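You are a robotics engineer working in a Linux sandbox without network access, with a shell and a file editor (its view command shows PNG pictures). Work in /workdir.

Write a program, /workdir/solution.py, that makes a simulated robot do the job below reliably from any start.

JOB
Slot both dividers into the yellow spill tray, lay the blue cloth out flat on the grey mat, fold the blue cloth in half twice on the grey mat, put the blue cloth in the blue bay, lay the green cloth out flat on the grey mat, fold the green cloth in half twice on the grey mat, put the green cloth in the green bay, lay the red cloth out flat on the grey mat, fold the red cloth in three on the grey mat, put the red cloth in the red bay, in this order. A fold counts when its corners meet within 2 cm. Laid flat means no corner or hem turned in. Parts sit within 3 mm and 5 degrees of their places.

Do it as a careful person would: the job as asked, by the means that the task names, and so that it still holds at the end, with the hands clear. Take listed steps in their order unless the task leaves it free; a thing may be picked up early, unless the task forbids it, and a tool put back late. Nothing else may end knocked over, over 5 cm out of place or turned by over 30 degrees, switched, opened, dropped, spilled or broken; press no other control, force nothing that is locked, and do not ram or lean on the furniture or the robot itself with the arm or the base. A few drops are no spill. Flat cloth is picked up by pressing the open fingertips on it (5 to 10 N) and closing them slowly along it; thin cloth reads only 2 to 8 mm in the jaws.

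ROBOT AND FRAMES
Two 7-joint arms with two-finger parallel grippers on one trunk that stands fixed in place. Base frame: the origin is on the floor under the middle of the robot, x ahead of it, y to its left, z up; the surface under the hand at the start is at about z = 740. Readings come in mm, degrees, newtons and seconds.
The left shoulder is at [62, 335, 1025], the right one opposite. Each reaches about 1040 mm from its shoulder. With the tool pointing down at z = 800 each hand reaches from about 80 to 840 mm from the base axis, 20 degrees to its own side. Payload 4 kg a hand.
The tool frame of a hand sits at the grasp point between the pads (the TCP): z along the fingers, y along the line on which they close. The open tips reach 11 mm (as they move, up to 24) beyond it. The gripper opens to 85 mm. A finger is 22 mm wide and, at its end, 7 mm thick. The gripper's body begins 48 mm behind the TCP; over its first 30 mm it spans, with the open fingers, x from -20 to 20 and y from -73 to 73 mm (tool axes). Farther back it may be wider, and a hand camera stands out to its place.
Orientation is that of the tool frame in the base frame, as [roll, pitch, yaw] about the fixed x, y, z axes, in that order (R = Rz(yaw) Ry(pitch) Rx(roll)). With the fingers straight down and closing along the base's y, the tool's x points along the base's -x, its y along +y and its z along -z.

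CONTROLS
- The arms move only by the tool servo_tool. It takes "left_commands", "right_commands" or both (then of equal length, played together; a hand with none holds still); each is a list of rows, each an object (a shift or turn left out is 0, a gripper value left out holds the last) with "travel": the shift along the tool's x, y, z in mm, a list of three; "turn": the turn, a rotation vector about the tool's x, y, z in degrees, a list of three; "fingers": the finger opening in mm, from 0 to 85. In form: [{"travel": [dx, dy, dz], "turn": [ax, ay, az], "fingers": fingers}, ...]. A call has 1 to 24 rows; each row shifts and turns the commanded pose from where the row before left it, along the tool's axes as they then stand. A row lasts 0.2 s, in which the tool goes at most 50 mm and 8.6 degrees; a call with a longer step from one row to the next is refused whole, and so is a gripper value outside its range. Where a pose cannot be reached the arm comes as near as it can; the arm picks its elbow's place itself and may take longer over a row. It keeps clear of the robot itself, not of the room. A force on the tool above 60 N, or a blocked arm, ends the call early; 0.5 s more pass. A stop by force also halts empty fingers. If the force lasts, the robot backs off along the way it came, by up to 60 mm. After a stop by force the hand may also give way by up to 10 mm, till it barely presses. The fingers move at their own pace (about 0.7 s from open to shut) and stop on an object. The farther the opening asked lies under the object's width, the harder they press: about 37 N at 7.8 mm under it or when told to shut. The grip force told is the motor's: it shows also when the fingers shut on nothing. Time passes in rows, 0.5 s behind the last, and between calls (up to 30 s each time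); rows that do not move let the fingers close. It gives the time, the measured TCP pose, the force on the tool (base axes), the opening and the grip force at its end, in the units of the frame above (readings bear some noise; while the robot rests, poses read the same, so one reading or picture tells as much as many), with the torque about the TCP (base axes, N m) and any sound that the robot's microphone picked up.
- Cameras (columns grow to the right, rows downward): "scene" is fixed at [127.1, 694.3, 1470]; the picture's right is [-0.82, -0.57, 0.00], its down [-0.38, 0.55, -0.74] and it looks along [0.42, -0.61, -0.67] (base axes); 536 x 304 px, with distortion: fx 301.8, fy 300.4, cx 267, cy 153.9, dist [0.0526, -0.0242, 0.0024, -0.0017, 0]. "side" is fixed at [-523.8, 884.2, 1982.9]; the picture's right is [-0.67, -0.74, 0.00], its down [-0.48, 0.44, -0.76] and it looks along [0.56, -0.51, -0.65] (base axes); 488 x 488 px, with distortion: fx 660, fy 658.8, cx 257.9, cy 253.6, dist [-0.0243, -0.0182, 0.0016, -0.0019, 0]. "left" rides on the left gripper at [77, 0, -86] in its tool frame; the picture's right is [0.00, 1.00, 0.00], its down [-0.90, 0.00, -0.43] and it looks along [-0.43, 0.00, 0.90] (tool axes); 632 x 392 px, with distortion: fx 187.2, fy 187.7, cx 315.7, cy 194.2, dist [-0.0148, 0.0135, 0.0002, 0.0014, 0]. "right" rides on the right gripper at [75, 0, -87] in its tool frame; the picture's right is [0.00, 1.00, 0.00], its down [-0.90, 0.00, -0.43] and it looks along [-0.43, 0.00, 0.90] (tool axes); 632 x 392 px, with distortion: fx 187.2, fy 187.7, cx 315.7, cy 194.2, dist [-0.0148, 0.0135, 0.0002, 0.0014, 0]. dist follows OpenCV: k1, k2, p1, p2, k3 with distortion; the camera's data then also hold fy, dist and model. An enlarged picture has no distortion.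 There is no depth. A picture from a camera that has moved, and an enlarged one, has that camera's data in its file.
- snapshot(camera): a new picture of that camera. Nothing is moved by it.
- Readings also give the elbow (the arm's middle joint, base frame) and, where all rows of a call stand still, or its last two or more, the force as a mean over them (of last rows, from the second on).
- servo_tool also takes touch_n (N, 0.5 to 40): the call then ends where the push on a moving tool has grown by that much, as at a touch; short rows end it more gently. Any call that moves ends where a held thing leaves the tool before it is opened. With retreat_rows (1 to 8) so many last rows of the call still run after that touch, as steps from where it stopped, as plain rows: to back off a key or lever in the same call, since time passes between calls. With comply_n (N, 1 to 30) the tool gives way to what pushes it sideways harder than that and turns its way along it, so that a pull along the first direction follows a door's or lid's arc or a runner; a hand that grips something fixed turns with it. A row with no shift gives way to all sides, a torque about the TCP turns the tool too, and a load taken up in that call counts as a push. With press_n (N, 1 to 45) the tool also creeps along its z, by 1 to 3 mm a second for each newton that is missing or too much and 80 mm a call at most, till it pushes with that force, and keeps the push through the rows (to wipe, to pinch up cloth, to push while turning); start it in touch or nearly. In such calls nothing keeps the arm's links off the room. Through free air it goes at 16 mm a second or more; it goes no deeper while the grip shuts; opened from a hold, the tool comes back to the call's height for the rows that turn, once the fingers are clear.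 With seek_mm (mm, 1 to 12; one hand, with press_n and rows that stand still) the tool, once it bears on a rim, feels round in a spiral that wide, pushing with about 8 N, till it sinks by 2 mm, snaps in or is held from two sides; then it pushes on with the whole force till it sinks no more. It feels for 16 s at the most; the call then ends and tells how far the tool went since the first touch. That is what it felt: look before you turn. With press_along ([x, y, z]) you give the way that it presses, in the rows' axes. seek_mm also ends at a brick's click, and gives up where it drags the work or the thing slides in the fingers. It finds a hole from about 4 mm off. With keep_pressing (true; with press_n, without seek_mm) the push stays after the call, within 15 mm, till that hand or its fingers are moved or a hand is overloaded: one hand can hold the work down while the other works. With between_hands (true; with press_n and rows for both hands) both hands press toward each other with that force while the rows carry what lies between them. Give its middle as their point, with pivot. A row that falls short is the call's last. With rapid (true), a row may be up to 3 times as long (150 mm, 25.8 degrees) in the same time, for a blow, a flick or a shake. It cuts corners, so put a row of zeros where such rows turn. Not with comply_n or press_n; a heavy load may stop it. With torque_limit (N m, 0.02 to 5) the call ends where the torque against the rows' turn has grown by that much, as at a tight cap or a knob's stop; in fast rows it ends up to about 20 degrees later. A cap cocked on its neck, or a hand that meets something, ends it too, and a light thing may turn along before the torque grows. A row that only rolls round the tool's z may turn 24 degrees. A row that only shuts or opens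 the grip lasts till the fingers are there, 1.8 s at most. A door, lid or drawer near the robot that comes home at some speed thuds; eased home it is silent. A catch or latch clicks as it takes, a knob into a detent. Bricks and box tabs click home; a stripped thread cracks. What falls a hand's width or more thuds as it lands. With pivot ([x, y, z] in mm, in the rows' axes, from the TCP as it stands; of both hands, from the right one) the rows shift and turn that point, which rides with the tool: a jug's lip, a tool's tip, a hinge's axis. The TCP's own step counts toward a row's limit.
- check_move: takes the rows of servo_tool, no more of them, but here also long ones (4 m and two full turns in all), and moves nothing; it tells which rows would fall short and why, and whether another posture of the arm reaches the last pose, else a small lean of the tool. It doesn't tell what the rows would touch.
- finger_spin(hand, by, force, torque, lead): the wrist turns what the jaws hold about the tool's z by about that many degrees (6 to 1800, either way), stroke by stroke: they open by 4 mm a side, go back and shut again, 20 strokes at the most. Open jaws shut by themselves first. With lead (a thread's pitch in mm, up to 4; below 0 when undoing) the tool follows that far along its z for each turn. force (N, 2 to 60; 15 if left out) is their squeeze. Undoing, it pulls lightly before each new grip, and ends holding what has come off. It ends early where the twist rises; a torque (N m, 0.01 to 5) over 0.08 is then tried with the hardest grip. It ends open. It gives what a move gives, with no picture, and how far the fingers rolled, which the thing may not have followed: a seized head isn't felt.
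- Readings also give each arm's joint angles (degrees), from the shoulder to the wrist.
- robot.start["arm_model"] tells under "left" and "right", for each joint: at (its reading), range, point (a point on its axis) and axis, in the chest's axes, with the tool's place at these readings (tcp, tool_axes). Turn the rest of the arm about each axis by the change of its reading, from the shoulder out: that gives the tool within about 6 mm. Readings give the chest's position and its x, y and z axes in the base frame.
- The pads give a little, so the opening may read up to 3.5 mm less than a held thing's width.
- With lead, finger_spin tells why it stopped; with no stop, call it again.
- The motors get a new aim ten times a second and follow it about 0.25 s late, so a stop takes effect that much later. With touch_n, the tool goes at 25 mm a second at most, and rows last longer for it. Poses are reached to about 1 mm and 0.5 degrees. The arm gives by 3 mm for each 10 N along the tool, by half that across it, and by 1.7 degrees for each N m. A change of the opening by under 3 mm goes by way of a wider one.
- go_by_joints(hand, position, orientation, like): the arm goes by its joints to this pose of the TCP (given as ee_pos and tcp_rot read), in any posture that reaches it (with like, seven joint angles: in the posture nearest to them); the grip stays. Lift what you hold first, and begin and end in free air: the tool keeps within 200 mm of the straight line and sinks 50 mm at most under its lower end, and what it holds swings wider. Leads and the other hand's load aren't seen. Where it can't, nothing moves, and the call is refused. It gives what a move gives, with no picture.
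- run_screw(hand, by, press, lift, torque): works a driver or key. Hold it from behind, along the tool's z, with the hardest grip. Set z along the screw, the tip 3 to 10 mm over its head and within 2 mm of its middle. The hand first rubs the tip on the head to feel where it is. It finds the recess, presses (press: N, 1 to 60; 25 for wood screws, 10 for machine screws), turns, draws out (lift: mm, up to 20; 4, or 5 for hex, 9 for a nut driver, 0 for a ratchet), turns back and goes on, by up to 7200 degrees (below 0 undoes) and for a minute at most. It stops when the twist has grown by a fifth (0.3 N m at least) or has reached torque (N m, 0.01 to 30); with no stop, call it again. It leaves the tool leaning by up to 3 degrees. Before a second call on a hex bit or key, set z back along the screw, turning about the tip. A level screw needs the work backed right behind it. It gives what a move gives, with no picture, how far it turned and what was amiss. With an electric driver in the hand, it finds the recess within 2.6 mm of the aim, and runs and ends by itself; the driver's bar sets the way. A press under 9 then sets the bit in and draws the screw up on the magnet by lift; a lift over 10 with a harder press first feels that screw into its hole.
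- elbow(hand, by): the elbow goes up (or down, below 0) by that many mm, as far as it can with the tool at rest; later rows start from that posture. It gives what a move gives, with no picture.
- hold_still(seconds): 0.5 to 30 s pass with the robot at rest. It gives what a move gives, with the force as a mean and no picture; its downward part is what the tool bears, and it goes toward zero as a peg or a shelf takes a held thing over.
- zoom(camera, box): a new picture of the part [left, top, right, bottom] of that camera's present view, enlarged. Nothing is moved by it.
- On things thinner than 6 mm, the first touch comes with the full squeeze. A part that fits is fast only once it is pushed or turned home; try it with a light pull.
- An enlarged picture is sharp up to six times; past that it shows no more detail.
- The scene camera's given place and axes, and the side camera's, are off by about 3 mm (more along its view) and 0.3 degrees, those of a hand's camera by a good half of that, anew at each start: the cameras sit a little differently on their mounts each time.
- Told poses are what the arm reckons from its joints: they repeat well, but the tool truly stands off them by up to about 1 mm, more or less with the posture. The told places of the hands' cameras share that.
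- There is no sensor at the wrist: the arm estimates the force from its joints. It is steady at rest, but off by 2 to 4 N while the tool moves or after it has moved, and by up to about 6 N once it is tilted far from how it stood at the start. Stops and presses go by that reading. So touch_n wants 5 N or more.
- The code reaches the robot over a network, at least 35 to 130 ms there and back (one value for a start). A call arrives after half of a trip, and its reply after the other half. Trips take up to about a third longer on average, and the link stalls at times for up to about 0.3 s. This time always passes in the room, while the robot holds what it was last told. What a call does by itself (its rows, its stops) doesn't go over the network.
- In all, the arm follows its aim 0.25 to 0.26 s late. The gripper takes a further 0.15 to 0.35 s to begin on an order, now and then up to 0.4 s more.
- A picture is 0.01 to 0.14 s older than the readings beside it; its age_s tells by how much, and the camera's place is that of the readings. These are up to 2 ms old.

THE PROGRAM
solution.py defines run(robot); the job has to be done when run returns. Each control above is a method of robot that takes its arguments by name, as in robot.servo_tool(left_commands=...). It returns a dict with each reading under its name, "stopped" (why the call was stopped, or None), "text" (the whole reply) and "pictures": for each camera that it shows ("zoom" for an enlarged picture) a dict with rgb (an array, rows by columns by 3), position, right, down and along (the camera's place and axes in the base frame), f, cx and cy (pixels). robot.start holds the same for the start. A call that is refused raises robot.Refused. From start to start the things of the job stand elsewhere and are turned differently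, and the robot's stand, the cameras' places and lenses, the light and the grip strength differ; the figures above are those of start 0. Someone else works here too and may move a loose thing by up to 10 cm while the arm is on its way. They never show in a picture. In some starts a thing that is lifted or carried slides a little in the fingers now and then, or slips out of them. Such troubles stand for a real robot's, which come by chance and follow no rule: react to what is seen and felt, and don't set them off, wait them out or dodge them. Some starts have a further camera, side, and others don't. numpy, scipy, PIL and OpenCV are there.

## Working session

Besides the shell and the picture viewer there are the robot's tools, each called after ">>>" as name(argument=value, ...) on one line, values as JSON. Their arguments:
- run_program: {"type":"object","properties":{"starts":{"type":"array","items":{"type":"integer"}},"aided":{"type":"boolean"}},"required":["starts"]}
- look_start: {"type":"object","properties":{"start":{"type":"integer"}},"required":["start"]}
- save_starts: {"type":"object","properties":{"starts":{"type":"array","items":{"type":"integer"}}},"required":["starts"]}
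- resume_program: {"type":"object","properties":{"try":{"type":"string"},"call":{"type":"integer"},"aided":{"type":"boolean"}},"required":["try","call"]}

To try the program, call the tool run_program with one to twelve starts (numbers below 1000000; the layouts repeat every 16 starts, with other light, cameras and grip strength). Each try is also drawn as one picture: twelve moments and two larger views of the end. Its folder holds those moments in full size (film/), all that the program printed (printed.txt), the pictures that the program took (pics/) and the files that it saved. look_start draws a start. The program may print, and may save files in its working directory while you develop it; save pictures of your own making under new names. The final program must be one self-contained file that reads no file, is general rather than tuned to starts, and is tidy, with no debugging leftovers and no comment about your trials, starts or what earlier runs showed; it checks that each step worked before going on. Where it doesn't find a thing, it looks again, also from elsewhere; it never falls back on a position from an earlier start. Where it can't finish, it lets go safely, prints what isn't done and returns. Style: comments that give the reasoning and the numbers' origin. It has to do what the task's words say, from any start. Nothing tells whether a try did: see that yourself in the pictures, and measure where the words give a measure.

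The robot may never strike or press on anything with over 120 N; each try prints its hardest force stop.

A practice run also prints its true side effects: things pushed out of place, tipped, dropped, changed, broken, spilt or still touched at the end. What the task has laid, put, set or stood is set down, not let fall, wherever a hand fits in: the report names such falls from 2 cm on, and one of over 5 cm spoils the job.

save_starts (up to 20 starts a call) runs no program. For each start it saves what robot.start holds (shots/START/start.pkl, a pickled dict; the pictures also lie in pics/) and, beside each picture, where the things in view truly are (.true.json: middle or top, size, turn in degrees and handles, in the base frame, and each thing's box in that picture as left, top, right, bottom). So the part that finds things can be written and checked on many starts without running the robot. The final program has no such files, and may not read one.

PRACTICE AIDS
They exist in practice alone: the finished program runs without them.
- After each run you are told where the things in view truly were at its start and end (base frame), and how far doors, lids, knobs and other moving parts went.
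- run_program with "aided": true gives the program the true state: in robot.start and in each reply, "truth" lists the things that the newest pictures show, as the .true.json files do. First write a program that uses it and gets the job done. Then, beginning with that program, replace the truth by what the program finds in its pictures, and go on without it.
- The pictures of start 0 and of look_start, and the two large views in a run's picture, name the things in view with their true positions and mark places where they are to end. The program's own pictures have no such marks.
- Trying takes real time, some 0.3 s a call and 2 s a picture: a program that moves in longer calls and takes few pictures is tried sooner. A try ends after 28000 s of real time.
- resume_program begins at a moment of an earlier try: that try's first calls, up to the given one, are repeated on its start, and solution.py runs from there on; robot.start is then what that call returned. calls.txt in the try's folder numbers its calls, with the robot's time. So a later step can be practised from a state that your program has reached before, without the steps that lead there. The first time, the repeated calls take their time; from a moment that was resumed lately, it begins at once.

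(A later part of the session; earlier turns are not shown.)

>>> run_program(starts=[52,57,48,55,50,59,66,49,58,68,73,64], aided=true)

```text
start 52: the program ran to its end; ended at 522 s after 257 calls; force stops 0; side effects: none; picture: runs/053_start52/film.png
truly, at the start (base frame, mm): long divider middle [751.0, -164.0, 760.0], turned -78.0 degrees; short divider middle [623.0, -165.0, 765.0], turned -87.0 degrees; blue cloth middle [387.0, 436.0, 759.0], its own corners [[368.0, 489.0, 741.0], [326.0, 406.0, 741.0], [416.0, 316.0, 742.0], [457.0, 512.0, 741.0]], 38% lying open; grey mat top [375.0, 110.0, 741.0], turned -90.0 degrees; blue bay top [319.0, -172.0, 744.0], turned -90.0 degrees; green cloth middle [664.0, 370.0, 756.0], its own corners [[679.0, 399.0, 741.0], [723.0, 331.0, 751.0], [671.0, 432.0, 776.0], [573.0, 435.0, 741.0]], 25% lying open; green bay top [490.0, -172.0, 744.0], turned -90.0 degrees; red cloth middle [610.0, 176.0, 758.0], its own corners [[587.0, 196.0, 741.0], [643.0, 82.0, 742.0], [571.0, 225.0, 768.0], [570.0, 296.0, 741.0]], 23% lying open; red bay top [405.0, -324.0, 744.0], turned -90.0 degrees; spill tray middle [405.0, -240.0, 757.0], turned -90.0 degrees; divider stand middle [644.0, -164.0, 748.0], turned -87.0 degrees
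truly, at the end (base frame, mm): long divider middle [405.0, -257.0, 764.0], turned -180.0 degrees; short divider middle [405.0, -172.0, 764.0], turned 90.0 degrees; blue cloth middle [387.0, 435.0, 758.0], its own corners [[368.0, 489.0, 741.0], [325.0, 406.0, 741.0], [423.0, 308.0, 743.0], [457.0, 512.0, 741.0]], 39% lying open; grey mat top [375.0, 110.0, 741.0], turned -90.0 degrees; blue bay top [320.0, -172.0, 744.0], turned -90.0 degrees; green cloth middle [664.0, 370.0, 756.0], its own corners [[679.0, 399.0, 741.0], [723.0, 331.0, 751.0], [671.0, 432.0, 776.0], [573.0, 435.0, 741.0]], 25% lying open; green bay top [491.0, -172.0, 744.0], turned -90.0 degrees; red cloth middle [403.0, -333.0, 749.0], its own corners [[279.0, -295.0, 758.0], [288.0, -344.0, 758.0], [522.0, -375.0, 758.0], [529.0, -290.0, 747.0]], 32% lying open; red bay top [405.0, -324.0, 744.0], turned -90.0 degrees; spill tray middle [405.0, -240.0, 757.0], turned -90.0 degrees; divider stand middle [644.0, -164.0, 748.0], turned -87.0 degrees

start 57: the program ran to its end; ended at 458 s after 268 calls; force stops 0; side effects: red cloth on the floor; picture: runs/053_start57/film.png
truly, at the start (base frame, mm): long divider middle [811.0, -153.0, 760.0], turned -128.0 degrees; short divider middle [691.0, -164.0, 765.0], turned -94.0 degrees; blue cloth middle [404.0, 391.0, 756.0], its own corners [[366.0, 468.0, 741.0], [356.0, 356.0, 741.0], [481.0, 275.0, 745.0], [495.0, 463.0, 741.0]], 41% lying open; grey mat top [425.0, 110.0, 741.0], turned -90.0 degrees; blue bay top [369.0, -172.0, 744.0], turned -90.0 degrees; green cloth middle [737.0, 438.0, 753.0], its own corners [[755.0, 484.0, 741.0], [806.0, 422.0, 742.0], [733.0, 502.0, 758.0], [650.0, 500.0, 741.0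]], 25% lying open; green bay top [540.0, -172.0, 744.0], turned -90.0 degrees; red cloth middle [704.0, 178.0, 758.0], its own corners [[666.0, 199.0, 741.0], [727.0, 85.0, 742.0], [679.0, 218.0, 764.0], [662.0, 293.0, 741.0]], 24% lying open; red bay top [455.0, -324.0, 744.0], turned -90.0 degrees; spill tray middle [455.0, -240.0, 757.0], turned -90.0 degrees; divider stand middle [713.0, -166.0, 748.0], turned -94.0 degrees
truly, at the end (base frame, mm): long divider middle [456.0, -257.0, 764.0], turned -180.0 degrees; short divider middle [456.0, -172.0, 764.0], turned 90.0 degrees; blue cloth middle [404.0, 391.0, 756.0], its own corners [[366.0, 468.0, 741.0], [356.0, 356.0, 741.0], [481.0, 275.0, 745.0], [495.0, 463.0, 741.0]], 41% lying open; grey mat top [425.0, 110.0, 741.0], turned -90.0 degrees; blue bay top [370.0, -172.0, 744.0], turned -90.0 degrees; green cloth middle [737.0, 438.0, 753.0], its own corners [[755.0, 484.0, 741.0], [806.0, 422.0, 742.0], [733.0, 502.0, 758.0], [650.0, 500.0, 741.0]], 25% lying open; green bay top [541.0, -172.0, 744.0], turned -90.0 degrees; red cloth middle [254.0, 98.0, 25.0], its own corners [[140.0, 233.0, 8.0], [220.0, 136.0, 23.0], [298.0, 13.0, 10.0], [348.0, 153.0, 5.0]], 43% lying open; red bay top [455.0, -324.0, 744.0], turned -90.0 degrees; spill tray middle [455.0, -240.0, 757.0], turned -90.0 degrees; divider stand middle [713.0, -166.0, 748.0], turned -94.0 degrees
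the red cloth is not to be seen

start 48: the program ran to its end; ended at 636 s after 324 calls; force stops 0; side effects: none; picture: runs/053_start48/film.png
truly, at the start (base frame, mm): long divider middle [787.0, -132.0, 760.0], turned -90.0 degrees; short divider middle [673.0, -216.0, 765.0], turned -84.0 degrees; blue cloth middle [387.0, 435.0, 757.0], its own corners [[377.0, 500.0, 741.0], [314.0, 404.0, 743.0], [398.0, 325.0, 743.0], [471.0, 517.0, 741.0]], 36% lying open; grey mat top [425.0, 60.0, 741.0], turned -90.0 degrees; blue bay top [370.0, -222.0, 744.0], turned -90.0 degrees; green cloth middle [704.0, 400.0, 755.0], its own corners [[712.0, 438.0, 741.0], [775.0, 392.0, 741.0], [700.0, 462.0, 773.0], [620.0, 463.0, 741.0]], 26% lying open; green bay top [541.0, -222.0, 744.0], turned -90.0 degrees; red cloth middle [686.0, 116.0, 758.0], its own corners [[669.0, 129.0, 741.0], [765.0, 20.0, 742.0], [666.0, 57.0, 781.0], [664.0, 231.0, 742.0]], 27% lying open; red bay top [455.0, -374.0, 744.0], turned -90.0 degrees; spill tray middle [455.0, -290.0, 757.0], turned -90.0 degrees; divider stand middle [694.0, -214.0, 748.0], turned -84.0 degrees
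truly, at the end (base frame, mm): long divider middle [456.0, -306.0, 764.0], turned -180.0 degrees; short divider middle [455.0, -222.0, 764.0], turned 90.0 degrees; blue cloth middle [387.0, 435.0, 757.0], its own corners [[377.0, 500.0, 741.0], [314.0, 404.0, 743.0], [398.0, 325.0, 743.0], [471.0, 517.0, 741.0]], 36% lying open; grey mat top [425.0, 60.0, 741.0], turned -90.0 degrees; blue bay top [370.0, -222.0, 744.0], turned -90.0 degrees; green cloth middle [704.0, 400.0, 755.0], its own corners [[712.0, 438.0, 741.0], [775.0, 392.0, 741.0], [700.0, 462.0, 773.0], [620.0, 463.0, 741.0]], 26% lying open; green bay top [541.0, -222.0, 744.0], turned -90.0 degrees; red cloth middle [446.0, 50.0, 745.0], its own corners [[322.0, 196.0, 751.0], [336.0, -85.0, 750.0], [546.0, -98.0, 750.0], [553.0, 187.0, 753.0]], 85% lying open; red bay top [455.0, -374.0, 744.0], turned -90.0 degrees; spill tray middle [455.0, -290.0, 757.0], turned -90.0 degrees; divider stand middle [695.0, -214.0, 748.0], turned -84.0 degrees
time

start 55: the program ran to its end; ended at 622 s after 305 calls; force stops 0; side effects: none; picture: runs/053_start55/film.png
truly, at the start (base frame, mm): long divider middle [881.0, -241.0, 760.0], turned 80.0 degrees; short divider middle [724.0, -126.0, 765.0], turned -86.0 degrees; blue cloth middle [455.0, 403.0, 757.0], its own corners [[444.0, 458.0, 741.0], [390.0, 398.0, 741.0], [539.0, 298.0, 745.0], [518.0, 499.0, 741.0]], 40% lying open; grey mat top [475.0, 60.0, 741.0], turned -90.0 degrees; blue bay top [419.0, -222.0, 744.0], turned -90.0 degrees; green cloth middle [759.0, 383.0, 755.0], its own corners [[775.0, 418.0, 741.0], [828.0, 354.0, 742.0], [755.0, 443.0, 758.0], [678.0, 458.0, 741.0]], 27% lying open; green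 bay top [590.0, -222.0, 744.0], turned -90.0 degrees; red cloth middle [701.0, 118.0, 759.0], its own corners [[677.0, 153.0, 741.0], [714.0, 22.0, 742.0], [657.0, 110.0, 798.0], [666.0, 237.0, 741.0]], 24% lying open; red bay top [505.0, -374.0, 744.0], turned -90.0 degrees; spill tray middle [505.0, -290.0, 757.0], turned -90.0 degrees; divider stand middle [746.0, -125.0, 748.0], turned -86.0 degrees
truly, at the end (base frame, mm): long divider middle [507.0, -307.0, 764.0], turned 0.0 degrees; short divider middle [507.0, -222.0, 764.0], turned 90.0 degrees; blue cloth middle [455.0, 403.0, 757.0], its own corners [[444.0, 458.0, 741.0], [390.0, 398.0, 741.0], [539.0, 298.0, 745.0], [518.0, 499.0, 741.0]], 40% lying open; grey mat top [475.0, 60.0, 741.0], turned -90.0 degrees; blue bay top [421.0, -222.0, 744.0], turned -90.0 degrees; green cloth middle [759.0, 383.0, 755.0], its own corners [[775.0, 418.0, 741.0], [828.0, 354.0, 742.0], [755.0, 443.0, 758.0], [678.0, 458.0, 741.0]], 27% lying open; green bay top [592.0, -222.0, 744.0], turned -90.0 degrees; red cloth middle [505.0, 63.0, 746.0], its own corners [[410.0, 216.0, 757.0], [386.0, -66.0, 742.0], [540.0, -86.0, 745.0], [579.0, 168.0, 745.0]], 77% lying open; red bay top [507.0, -374.0, 744.0], turned -90.0 degrees; spill tray middle [507.0, -290.0, 757.0], turned -90.0 degrees; divider stand middle [746.0, -125.0, 748.0], turned -86.0 degrees
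time

start 50: the program ran to its end; ended at 629 s after 317 calls; force stops 0; side effects: none; picture: runs/053_start50/film.png
truly, at the start (base frame, mm): long divider middle [758.0, -299.0, 765.0], turned -95.0 degrees; short divider middle [714.0, -295.0, 765.0], turned -95.0 degrees; blue cloth middle [423.0, 335.0, 757.0], its own corners [[426.0, 369.0, 742.0], [373.0, 296.0, 741.0], [430.0, 255.0, 741.0], [505.0, 408.0, 742.0]], 26% lying open; grey mat top [475.0, -40.0, 741.0], turned -90.0 degrees; blue bay top [419.0, -322.0, 744.0], turned -90.0 degrees; green cloth middle [791.0, 272.0, 755.0], its own corners [[807.0, 308.0, 741.0], [870.0, 258.0, 741.0], [794.0, 340.0, 770.0], [675.0, 303.0, 741.0]], 26% lying open; green bay top [590.0, -322.0, 744.0], turned -90.0 degrees; red cloth middle [712.0, 9.0, 757.0], its own corners [[698.0, 31.0, 741.0], [723.0, -98.0, 742.0], [687.0, 24.0, 774.0], [672.0, 127.0, 741.0]], 25% lying open; red bay top [505.0, -474.0, 744.0], turned -90.0 degrees; spill tray middle [505.0, -390.0, 757.0], turned -90.0 degrees
truly, at the end (base frame, mm): long divider middle [507.0, -406.0, 764.0], turned -180.0 degrees; short divider middle [507.0, -321.0, 764.0], turned 90.0 degrees; blue cloth middle [478.0, -20.0, 744.0], its own corners [[339.0, 98.0, 742.0], [594.0, 113.0, 751.0], [601.0, -123.0, 742.0], [366.0, -153.0, 752.0]], 96% lying open; grey mat top [475.0, -40.0, 741.0], turned -90.0 degrees; blue bay top [421.0, -322.0, 744.0], turned -90.0 degrees; green cloth middle [791.0, 272.0, 755.0], its own corners [[807.0, 308.0, 741.0], [870.0, 258.0, 741.0], [794.0, 340.0, 770.0], [675.0, 303.0, 741.0]], 26% lying open; green bay top [592.0, -322.0, 744.0], turned -90.0 degrees; red cloth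 middle [504.0, -482.0, 750.0], its own corners [[377.0, -520.0, 760.0], [381.0, -433.0, 747.0], [634.0, -441.0, 749.0], [626.0, -521.0, 767.0]], 32% lying open; red bay top [506.0, -474.0, 744.0], turned -90.0 degrees; spill tray middle [506.0, -390.0, 757.0], turned -90.0 degrees; divider stand middle [736.0, -297.0, 748.0], turned -95.0 degrees
time

start 59: the program ran to its end; ended at 632 s after 310 calls; force stops 0; side effects: none; picture: runs/053_start59/film.png
truly, at the start (base frame, mm): long divider middle [826.0, -270.0, 760.0], turned 65.0 degrees; short divider middle [672.0, -232.0, 765.0], turned -95.0 degrees; blue cloth middle [407.0, 258.0, 760.0], its own corners [[386.0, 313.0, 741.0], [324.0, 234.0, 746.0], [409.0, 191.0, 741.0], [453.0, 353.0, 741.0]], 31% lying open; grey mat top [425.0, -40.0, 741.0], turned -90.0 degrees; blue bay top [369.0, -322.0, 744.0], turned -90.0 degrees; green cloth middle [676.0, 305.0, 757.0], its own corners [[665.0, 348.0, 741.0], [744.0, 313.0, 741.0], [706.0, 370.0, 775.0], [554.0, 320.0, 741.0]], 26% lying open; green bay top [540.0, -322.0, 744.0], turned -90.0 degrees; red cloth middle [735.0, -17.0, 759.0], its own corners [[701.0, -2.0, 741.0], [763.0, -130.0, 742.0], [721.0, -29.0, 788.0], [653.0, 47.0, 741.0]], 25% lying open; red bay top [455.0, -474.0, 744.0], turned -90.0 degrees; spill tray middle [455.0, -390.0, 757.0], turned -90.0 degrees; divider stand middle [694.0, -233.0, 748.0], turned -95.0 degrees
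truly, at the end (base frame, mm): long divider middle [826.0, -270.0, 760.0], turned 65.0 degrees; short divider middle [672.0, -232.0, 765.0], turned -95.0 degrees; blue cloth middle [366.0, -334.0, 749.0], its own corners [[421.0, -266.0, 749.0], [419.0, -269.0, 747.0], [421.0, -271.0, 745.0], [415.0, -281.0, 761.0]], 25% lying open; grey mat top [425.0, -40.0, 741.0], turned -90.0 degrees; blue bay top [369.0, -322.0, 744.0], turned -90.0 degrees; green cloth middle [538.0, -327.0, 750.0], its own corners [[595.0, -264.0, 745.0], [597.0, -268.0, 746.0], [594.0, -263.0, 752.0], [584.0, -271.0, 763.0]], 24% lying open; green bay top [540.0, -322.0, 744.0], turned -90.0 degrees; red cloth middle [434.0, -63.0, 746.0], its own corners [[299.0, -146.0, 745.0], [535.0, -181.0, 742.0], [558.0, 35.0, 742.0], [306.0, 52.0, 742.0]], 84% lying open; red bay top [455.0, -474.0, 744.0], turned -90.0 degrees; spill tray middle [455.0, -390.0, 757.0], turned -90.0 degrees; divider stand middle [694.0, -233.0, 748.0], turned -95.0 degrees
time

start 66: the program ran to its end; ended at 613 s after 287 calls; force stops 0; side effects: none; picture: runs/053_start66/film.png
truly, at the start (base frame, mm): long divider middle [758.0, -299.0, 765.0], turned -95.0 degrees; short divider middle [714.0, -295.0, 765.0], turned -95.0 degrees; blue cloth middle [423.0, 335.0, 757.0], its own corners [[426.0, 369.0, 742.0], [373.0, 296.0, 741.0], [430.0, 255.0, 741.0], [505.0, 408.0, 742.0]], 26% lying open; grey mat top [475.0, -40.0, 741.0], turned -90.0 degrees; blue bay top [419.0, -322.0, 744.0], turned -90.0 degrees; green cloth middle [791.0, 272.0, 755.0], its own corners [[807.0, 308.0, 741.0], [870.0, 258.0, 741.0], [794.0, 340.0, 770.0], [675.0, 303.0, 741.0]], 26%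 lying open; green bay top [590.0, -322.0, 744.0], turned -90.0 degrees; red cloth middle [712.0, 9.0, 757.0], its own corners [[698.0, 31.0, 741.0], [723.0, -98.0, 742.0], [687.0, 24.0, 774.0], [672.0, 127.0, 741.0]], 25% lying open; red bay top [505.0, -474.0, 744.0], turned -90.0 degrees; spill tray middle [505.0, -390.0, 757.0], turned -90.0 degrees; divider stand middle [736.0, -297.0, 748.0], turned -95.0 degrees
truly, at the end (base frame, mm): long divider middle [758.0, -299.0, 765.0], turned -95.0 degrees; short divider middle [714.0, -295.0, 765.0], turned -95.0 degrees; blue cloth middle [422.0, -326.0, 751.0], its own corners [[480.0, -265.0, 747.0], [482.0, -263.0, 751.0], [483.0, -269.0, 761.0], [478.0, -273.0, 745.0]], 23% lying open; grey mat top [475.0, -40.0, 741.0], turned -90.0 degrees; blue bay top [419.0, -322.0, 744.0], turned -90.0 degrees; green cloth middle [590.0, -325.0, 752.0], its own corners [[647.0, -268.0, 764.0], [634.0, -256.0, 754.0], [644.0, -263.0, 751.0], [633.0, -270.0, 759.0]], 24% lying open; green bay top [590.0, -322.0, 744.0], turned -90.0 degrees; red cloth middle [712.0, 9.0, 757.0], its own corners [[698.0, 31.0, 741.0], [723.0, -98.0, 742.0], [687.0, 24.0, 774.0], [672.0, 127.0, 741.0]], 25% lying open; red bay top [505.0, -474.0, 744.0], turned -90.0 degrees; spill tray middle [505.0, -390.0, 757.0], turned -90.0 degrees; divider stand middle [736.0, -297.0, 748.0], turned -95.0 degrees

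start 49: the program ran to its end; ended at 641 s after 315 calls; force stops 0; side effects: none; picture: runs/053_start49/film.png
truly, at the start (base frame, mm): long divider middle [771.0, -281.0, 765.0], turned -108.0 degrees; short divider middle [729.0, -267.0, 765.0], turned -108.0 degrees; blue cloth middle [445.0, 393.0, 754.0], its own corners [[407.0, 454.0, 741.0], [381.0, 362.0, 741.0], [520.0, 265.0, 746.0], [518.0, 496.0, 741.0]], 48% lying open; grey mat top [475.0, 10.0, 741.0], turned -90.0 degrees; blue bay top [419.0, -272.0, 744.0], turned -90.0 degrees; green cloth middle [697.0, 333.0, 754.0], its own corners [[696.0, 364.0, 741.0], [770.0, 334.0, 741.0], [719.0, 409.0, 769.0], [597.0, 367.0, 741.0]], 27% lying open; green bay top [590.0, -272.0, 744.0], turned -90.0 degrees; red cloth middle [757.0, 106.0, 757.0], its own corners [[735.0, 132.0, 741.0], [772.0, -6.0, 742.0], [715.0, 162.0, 759.0], [721.0, 220.0, 741.0]], 23% lying open; red bay top [505.0, -424.0, 744.0], turned -90.0 degrees; spill tray middle [505.0, -340.0, 757.0], turned -90.0 degrees
truly, at the end (base frame, mm): long divider middle [771.0, -281.0, 765.0], turned -108.0 degrees; short divider middle [729.0, -267.0, 765.0], turned -108.0 degrees; blue cloth middle [474.0, 12.0, 743.0], its own corners [[598.0, -111.0, 749.0], [359.0, -104.0, 742.0], [346.0, 138.0, 748.0], [599.0, 131.0, 751.0]], 98% lying open; grey mat top [475.0, 10.0, 741.0], turned -90.0 degrees; blue bay top [419.0, -272.0, 744.0], turned -90.0 degrees; green cloth middle [697.0, 333.0, 754.0], its own corners [[696.0, 364.0, 741.0], [770.0, 334.0, 741.0], [719.0, 409.0, 769.0], [597.0, 367.0, 741.0]], 27% lying open; green bay top [590.0, -272.0, 744.0], turned -90.0 degrees; red cloth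 middle [757.0, 106.0, 757.0], its own corners [[735.0, 132.0, 741.0], [772.0, -6.0, 742.0], [715.0, 162.0, 759.0], [721.0, 220.0, 741.0]], 23% lying open; red bay top [505.0, -424.0, 744.0], turned -90.0 degrees; spill tray middle [505.0, -340.0, 757.0], turned -90.0 degrees; divider stand middle [750.0, -274.0, 748.0], turned -108.0 degrees
time

start 58: the program ran to its end; ended at 598 s after 279 calls; force stops 0; side effects: none; picture: runs/053_start58/film.png
truly, at the start (base frame, mm): long divider middle [810.0, -235.0, 760.0], turned 65.0 degrees; short divider middle [683.0, -199.0, 765.0], turned -108.0 degrees; blue cloth middle [423.0, 327.0, 755.0], its own corners [[380.0, 354.0, 741.0], [396.0, 276.0, 741.0], [541.0, 249.0, 748.0], [447.0, 450.0, 741.0]], 44% lying open; grey mat top [425.0, 10.0, 741.0], turned -90.0 degrees; blue bay top [369.0, -272.0, 744.0], turned -90.0 degrees; green cloth middle [690.0, 276.0, 753.0], its own corners [[700.0, 311.0, 741.0], [765.0, 276.0, 741.0], [673.0, 338.0, 767.0], [601.0, 334.0, 741.0]], 27% lying open; green bay top [540.0, -272.0, 744.0], turned -90.0 degrees; red cloth middle [713.0, 50.0, 757.0], its own corners [[702.0, 63.0, 741.0], [756.0, -72.0, 742.0], [654.0, 49.0, 761.0], [694.0, 153.0, 741.0]], 25% lying open; red bay top [455.0, -424.0, 744.0], turned -90.0 degrees; spill tray middle [455.0, -340.0, 757.0], turned -90.0 degrees; divider stand middle [704.0, -206.0, 748.0], turned -108.0 degrees
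truly, at the end (base frame, mm): long divider middle [810.0, -235.0, 760.0], turned 65.0 degrees; short divider middle [683.0, -199.0, 765.0], turned -108.0 degrees; blue cloth middle [368.0, -278.0, 751.0], its own corners [[416.0, -210.0, 748.0], [428.0, -220.0, 752.0], [428.0, -212.0, 746.0], [405.0, -219.0, 760.0]], 25% lying open; grey mat top [425.0, 10.0, 741.0], turned -90.0 degrees; blue bay top [370.0, -272.0, 744.0], turned -90.0 degrees; green cloth middle [690.0, 276.0, 753.0], its own corners [[700.0, 311.0, 741.0], [765.0, 276.0, 741.0], [673.0, 338.0, 767.0], [601.0, 334.0, 741.0]], 27% lying open; green bay top [541.0, -272.0, 744.0], turned -90.0 degrees; red cloth middle [713.0, 50.0, 757.0], its own corners [[702.0, 63.0, 741.0], [756.0, -72.0, 742.0], [654.0, 49.0, 761.0], [694.0, 153.0, 741.0]], 25% lying open; red bay top [455.0, -424.0, 744.0], turned -90.0 degrees; spill tray middle [455.0, -340.0, 757.0], turned -90.0 degrees; divider stand middle [704.0, -206.0, 748.0], turned -108.0 degrees

start 68: the program ran to its end; ended at 692 s after 376 calls; force stops 1, the hardest at 60 N; side effects: none; picture: runs/053_start68/film.png
truly, at the start (base frame, mm): long divider middle [751.0, -164.0, 760.0], turned -78.0 degrees; short divider middle [623.0, -165.0, 765.0], turned -87.0 degrees; blue cloth middle [387.0, 436.0, 759.0], its own corners [[368.0, 489.0, 741.0], [326.0, 406.0, 741.0], [416.0, 316.0, 742.0], [457.0, 512.0, 741.0]], 38% lying open; grey mat top [375.0, 110.0, 741.0], turned -90.0 degrees; blue bay top [319.0, -172.0, 744.0], turned -90.0 degrees; green cloth middle [664.0, 370.0, 756.0], its own corners [[679.0, 399.0, 741.0], [723.0, 331.0, 751.0], [671.0, 432.0, 776.0], [573.0, 435.0, 741.0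]], 25% lying open; green bay top [490.0, -172.0, 744.0], turned -90.0 degrees; red cloth middle [610.0, 176.0, 758.0], its own corners [[587.0, 196.0, 741.0], [643.0, 82.0, 742.0], [571.0, 225.0, 768.0], [570.0, 296.0, 741.0]], 23% lying open; red bay top [405.0, -324.0, 744.0], turned -90.0 degrees; spill tray middle [405.0, -240.0, 757.0], turned -90.0 degrees; divider stand middle [644.0, -164.0, 748.0], turned -87.0 degrees
truly, at the end (base frame, mm): long divider middle [751.0, -164.0, 760.0], turned -78.0 degrees; short divider middle [623.0, -165.0, 765.0], turned -87.0 degrees; blue cloth middle [-418.0, 619.0, 13.0], its own corners [[-329.0, 730.0, 12.0], [-395.0, 561.0, 23.0], [-397.0, 626.0, 26.0], [-438.0, 615.0, 6.0]], 38% lying open; grey mat top [375.0, 110.0, 741.0], turned -90.0 degrees; blue bay top [319.0, -172.0, 744.0], turned -90.0 degrees; green cloth middle [664.0, 370.0, 756.0], its own corners [[679.0, 399.0, 741.0], [723.0, 331.0, 751.0], [671.0, 432.0, 776.0], [573.0, 435.0, 741.0]], 25% lying open; green bay top [490.0, -172.0, 744.0], turned -90.0 degrees; red cloth middle [610.0, 177.0, 758.0], its own corners [[586.0, 198.0, 741.0], [643.0, 82.0, 742.0], [576.0, 232.0, 768.0], [566.0, 296.0, 741.0]], 23% lying open; red bay top [405.0, -324.0, 744.0], turned -90.0 degrees; spill tray middle [405.0, -240.0, 757.0], turned -90.0 degrees; divider stand middle [644.0, -164.0, 748.0], turned -87.0 degrees
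the blue cloth is not to be seen

start 73: the program ran to its end; ended at 651 s after 309 calls; force stops 0; side effects: none; picture: runs/053_start73/film.png
truly, at the start (base frame, mm): long divider middle [811.0, -153.0, 760.0], turned -128.0 degrees; short divider middle [691.0, -164.0, 765.0], turned -94.0 degrees; blue cloth middle [404.0, 391.0, 756.0], its own corners [[366.0, 468.0, 741.0], [356.0, 356.0, 741.0], [481.0, 275.0, 745.0], [495.0, 463.0, 741.0]], 41% lying open; grey mat top [425.0, 110.0, 741.0], turned -90.0 degrees; blue bay top [369.0, -172.0, 744.0], turned -90.0 degrees; green cloth middle [737.0, 438.0, 753.0], its own corners [[755.0, 484.0, 741.0], [806.0, 422.0, 742.0], [733.0, 502.0, 758.0], [650.0, 500.0, 741.0]], 25% lying open; green bay top [540.0, -172.0, 744.0], turned -90.0 degrees; red cloth middle [704.0, 178.0, 758.0], its own corners [[666.0, 199.0, 741.0], [727.0, 85.0, 742.0], [679.0, 218.0, 764.0], [662.0, 293.0, 741.0]], 24% lying open; red bay top [455.0, -324.0, 744.0], turned -90.0 degrees; spill tray middle [455.0, -240.0, 757.0], turned -90.0 degrees; divider stand middle [713.0, -166.0, 748.0], turned -94.0 degrees
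truly, at the end (base frame, mm): long divider middle [811.0, -153.0, 760.0], turned -128.0 degrees; short divider middle [691.0, -164.0, 765.0], turned -94.0 degrees; blue cloth middle [404.0, -3.0, 754.0], its own corners [[329.0, -3.0, 754.0], [459.0, 27.0, 742.0], [282.0, -47.0, 757.0], [461.0, -23.0, 742.0]], 27% lying open; grey mat top [425.0, 110.0, 741.0], turned -90.0 degrees; blue bay top [369.0, -172.0, 744.0], turned -90.0 degrees; green cloth middle [737.0, 438.0, 753.0], its own corners [[755.0, 484.0, 741.0], [806.0, 422.0, 742.0], [733.0, 502.0, 758.0], [650.0, 500.0, 741.0]], 25% lying open; green bay top [540.0, -172.0, 744.0], turned -90.0 degrees; red cloth middle [705.0, 177.0, 757.0], its own corners [[661.0, 196.0, 741.0], [727.0, 85.0, 742.0], [679.0, 218.0, 763.0], [662.0, 293.0, 741.0]], 24% lying open; red bay top [455.0, -324.0, 744.0], turned -90.0 degrees; spill tray middle [455.0, -240.0, 757.0], turned -90.0 degrees; divider stand middle [713.0, -166.0, 748.0], turned -94.0 degrees
time

start 64: the program ran to its end; ended at 619 s after 298 calls; force stops 0; side effects: none; picture: runs/053_start64/film.png
truly, at the start (base frame, mm): long divider middle [787.0, -132.0, 760.0], turned -90.0 degrees; short divider middle [673.0, -217.0, 765.0], turned -84.0 degrees; blue cloth middle [387.0, 435.0, 757.0], its own corners [[378.0, 500.0, 741.0], [314.0, 404.0, 743.0], [398.0, 325.0, 743.0], [471.0, 517.0, 741.0]], 36% lying open; grey mat top [425.0, 60.0, 741.0], turned -90.0 degrees; blue bay top [369.0, -222.0, 744.0], turned -90.0 degrees; green cloth middle [704.0, 400.0, 755.0], its own corners [[713.0, 438.0, 741.0], [775.0, 392.0, 741.0], [700.0, 462.0, 773.0], [620.0, 463.0, 741.0]], 26% lying open; green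 bay top [540.0, -222.0, 744.0], turned -90.0 degrees; red cloth middle [686.0, 115.0, 758.0], its own corners [[669.0, 129.0, 741.0], [765.0, 20.0, 742.0], [666.0, 57.0, 781.0], [664.0, 231.0, 742.0]], 27% lying open; red bay top [455.0, -374.0, 744.0], turned -90.0 degrees; spill tray middle [455.0, -290.0, 757.0], turned -90.0 degrees; divider stand middle [694.0, -214.0, 748.0], turned -84.0 degrees
truly, at the end (base frame, mm): long divider middle [787.0, -132.0, 760.0], turned -90.0 degrees; short divider middle [673.0, -217.0, 765.0], turned -84.0 degrees; blue cloth middle [367.0, -233.0, 751.0], its own corners [[428.0, -181.0, 763.0], [423.0, -168.0, 755.0], [426.0, -172.0, 751.0], [422.0, -173.0, 748.0]], 24% lying open; grey mat top [425.0, 60.0, 741.0], turned -90.0 degrees; blue bay top [369.0, -222.0, 744.0], turned -90.0 degrees; green cloth middle [375.0, 55.0, 752.0], its own corners [[302.0, -83.0, 747.0], [305.0, 141.0, 742.0], [424.0, 70.0, 745.0], [519.0, 31.0, 742.0]], 56% lying open; green bay top [540.0, -222.0, 744.0], turned -90.0 degrees; red cloth middle [686.0, 115.0, 758.0], its own corners [[669.0, 129.0, 741.0], [765.0, 20.0, 742.0], [666.0, 57.0, 781.0], [664.0, 231.0, 742.0]], 27% lying open; red bay top [455.0, -374.0, 744.0], turned -90.0 degrees; spill tray middle [455.0, -290.0, 757.0], turned -90.0 degrees; divider stand middle [694.0, -214.0, 748.0], turned -84.0 degrees
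time
```

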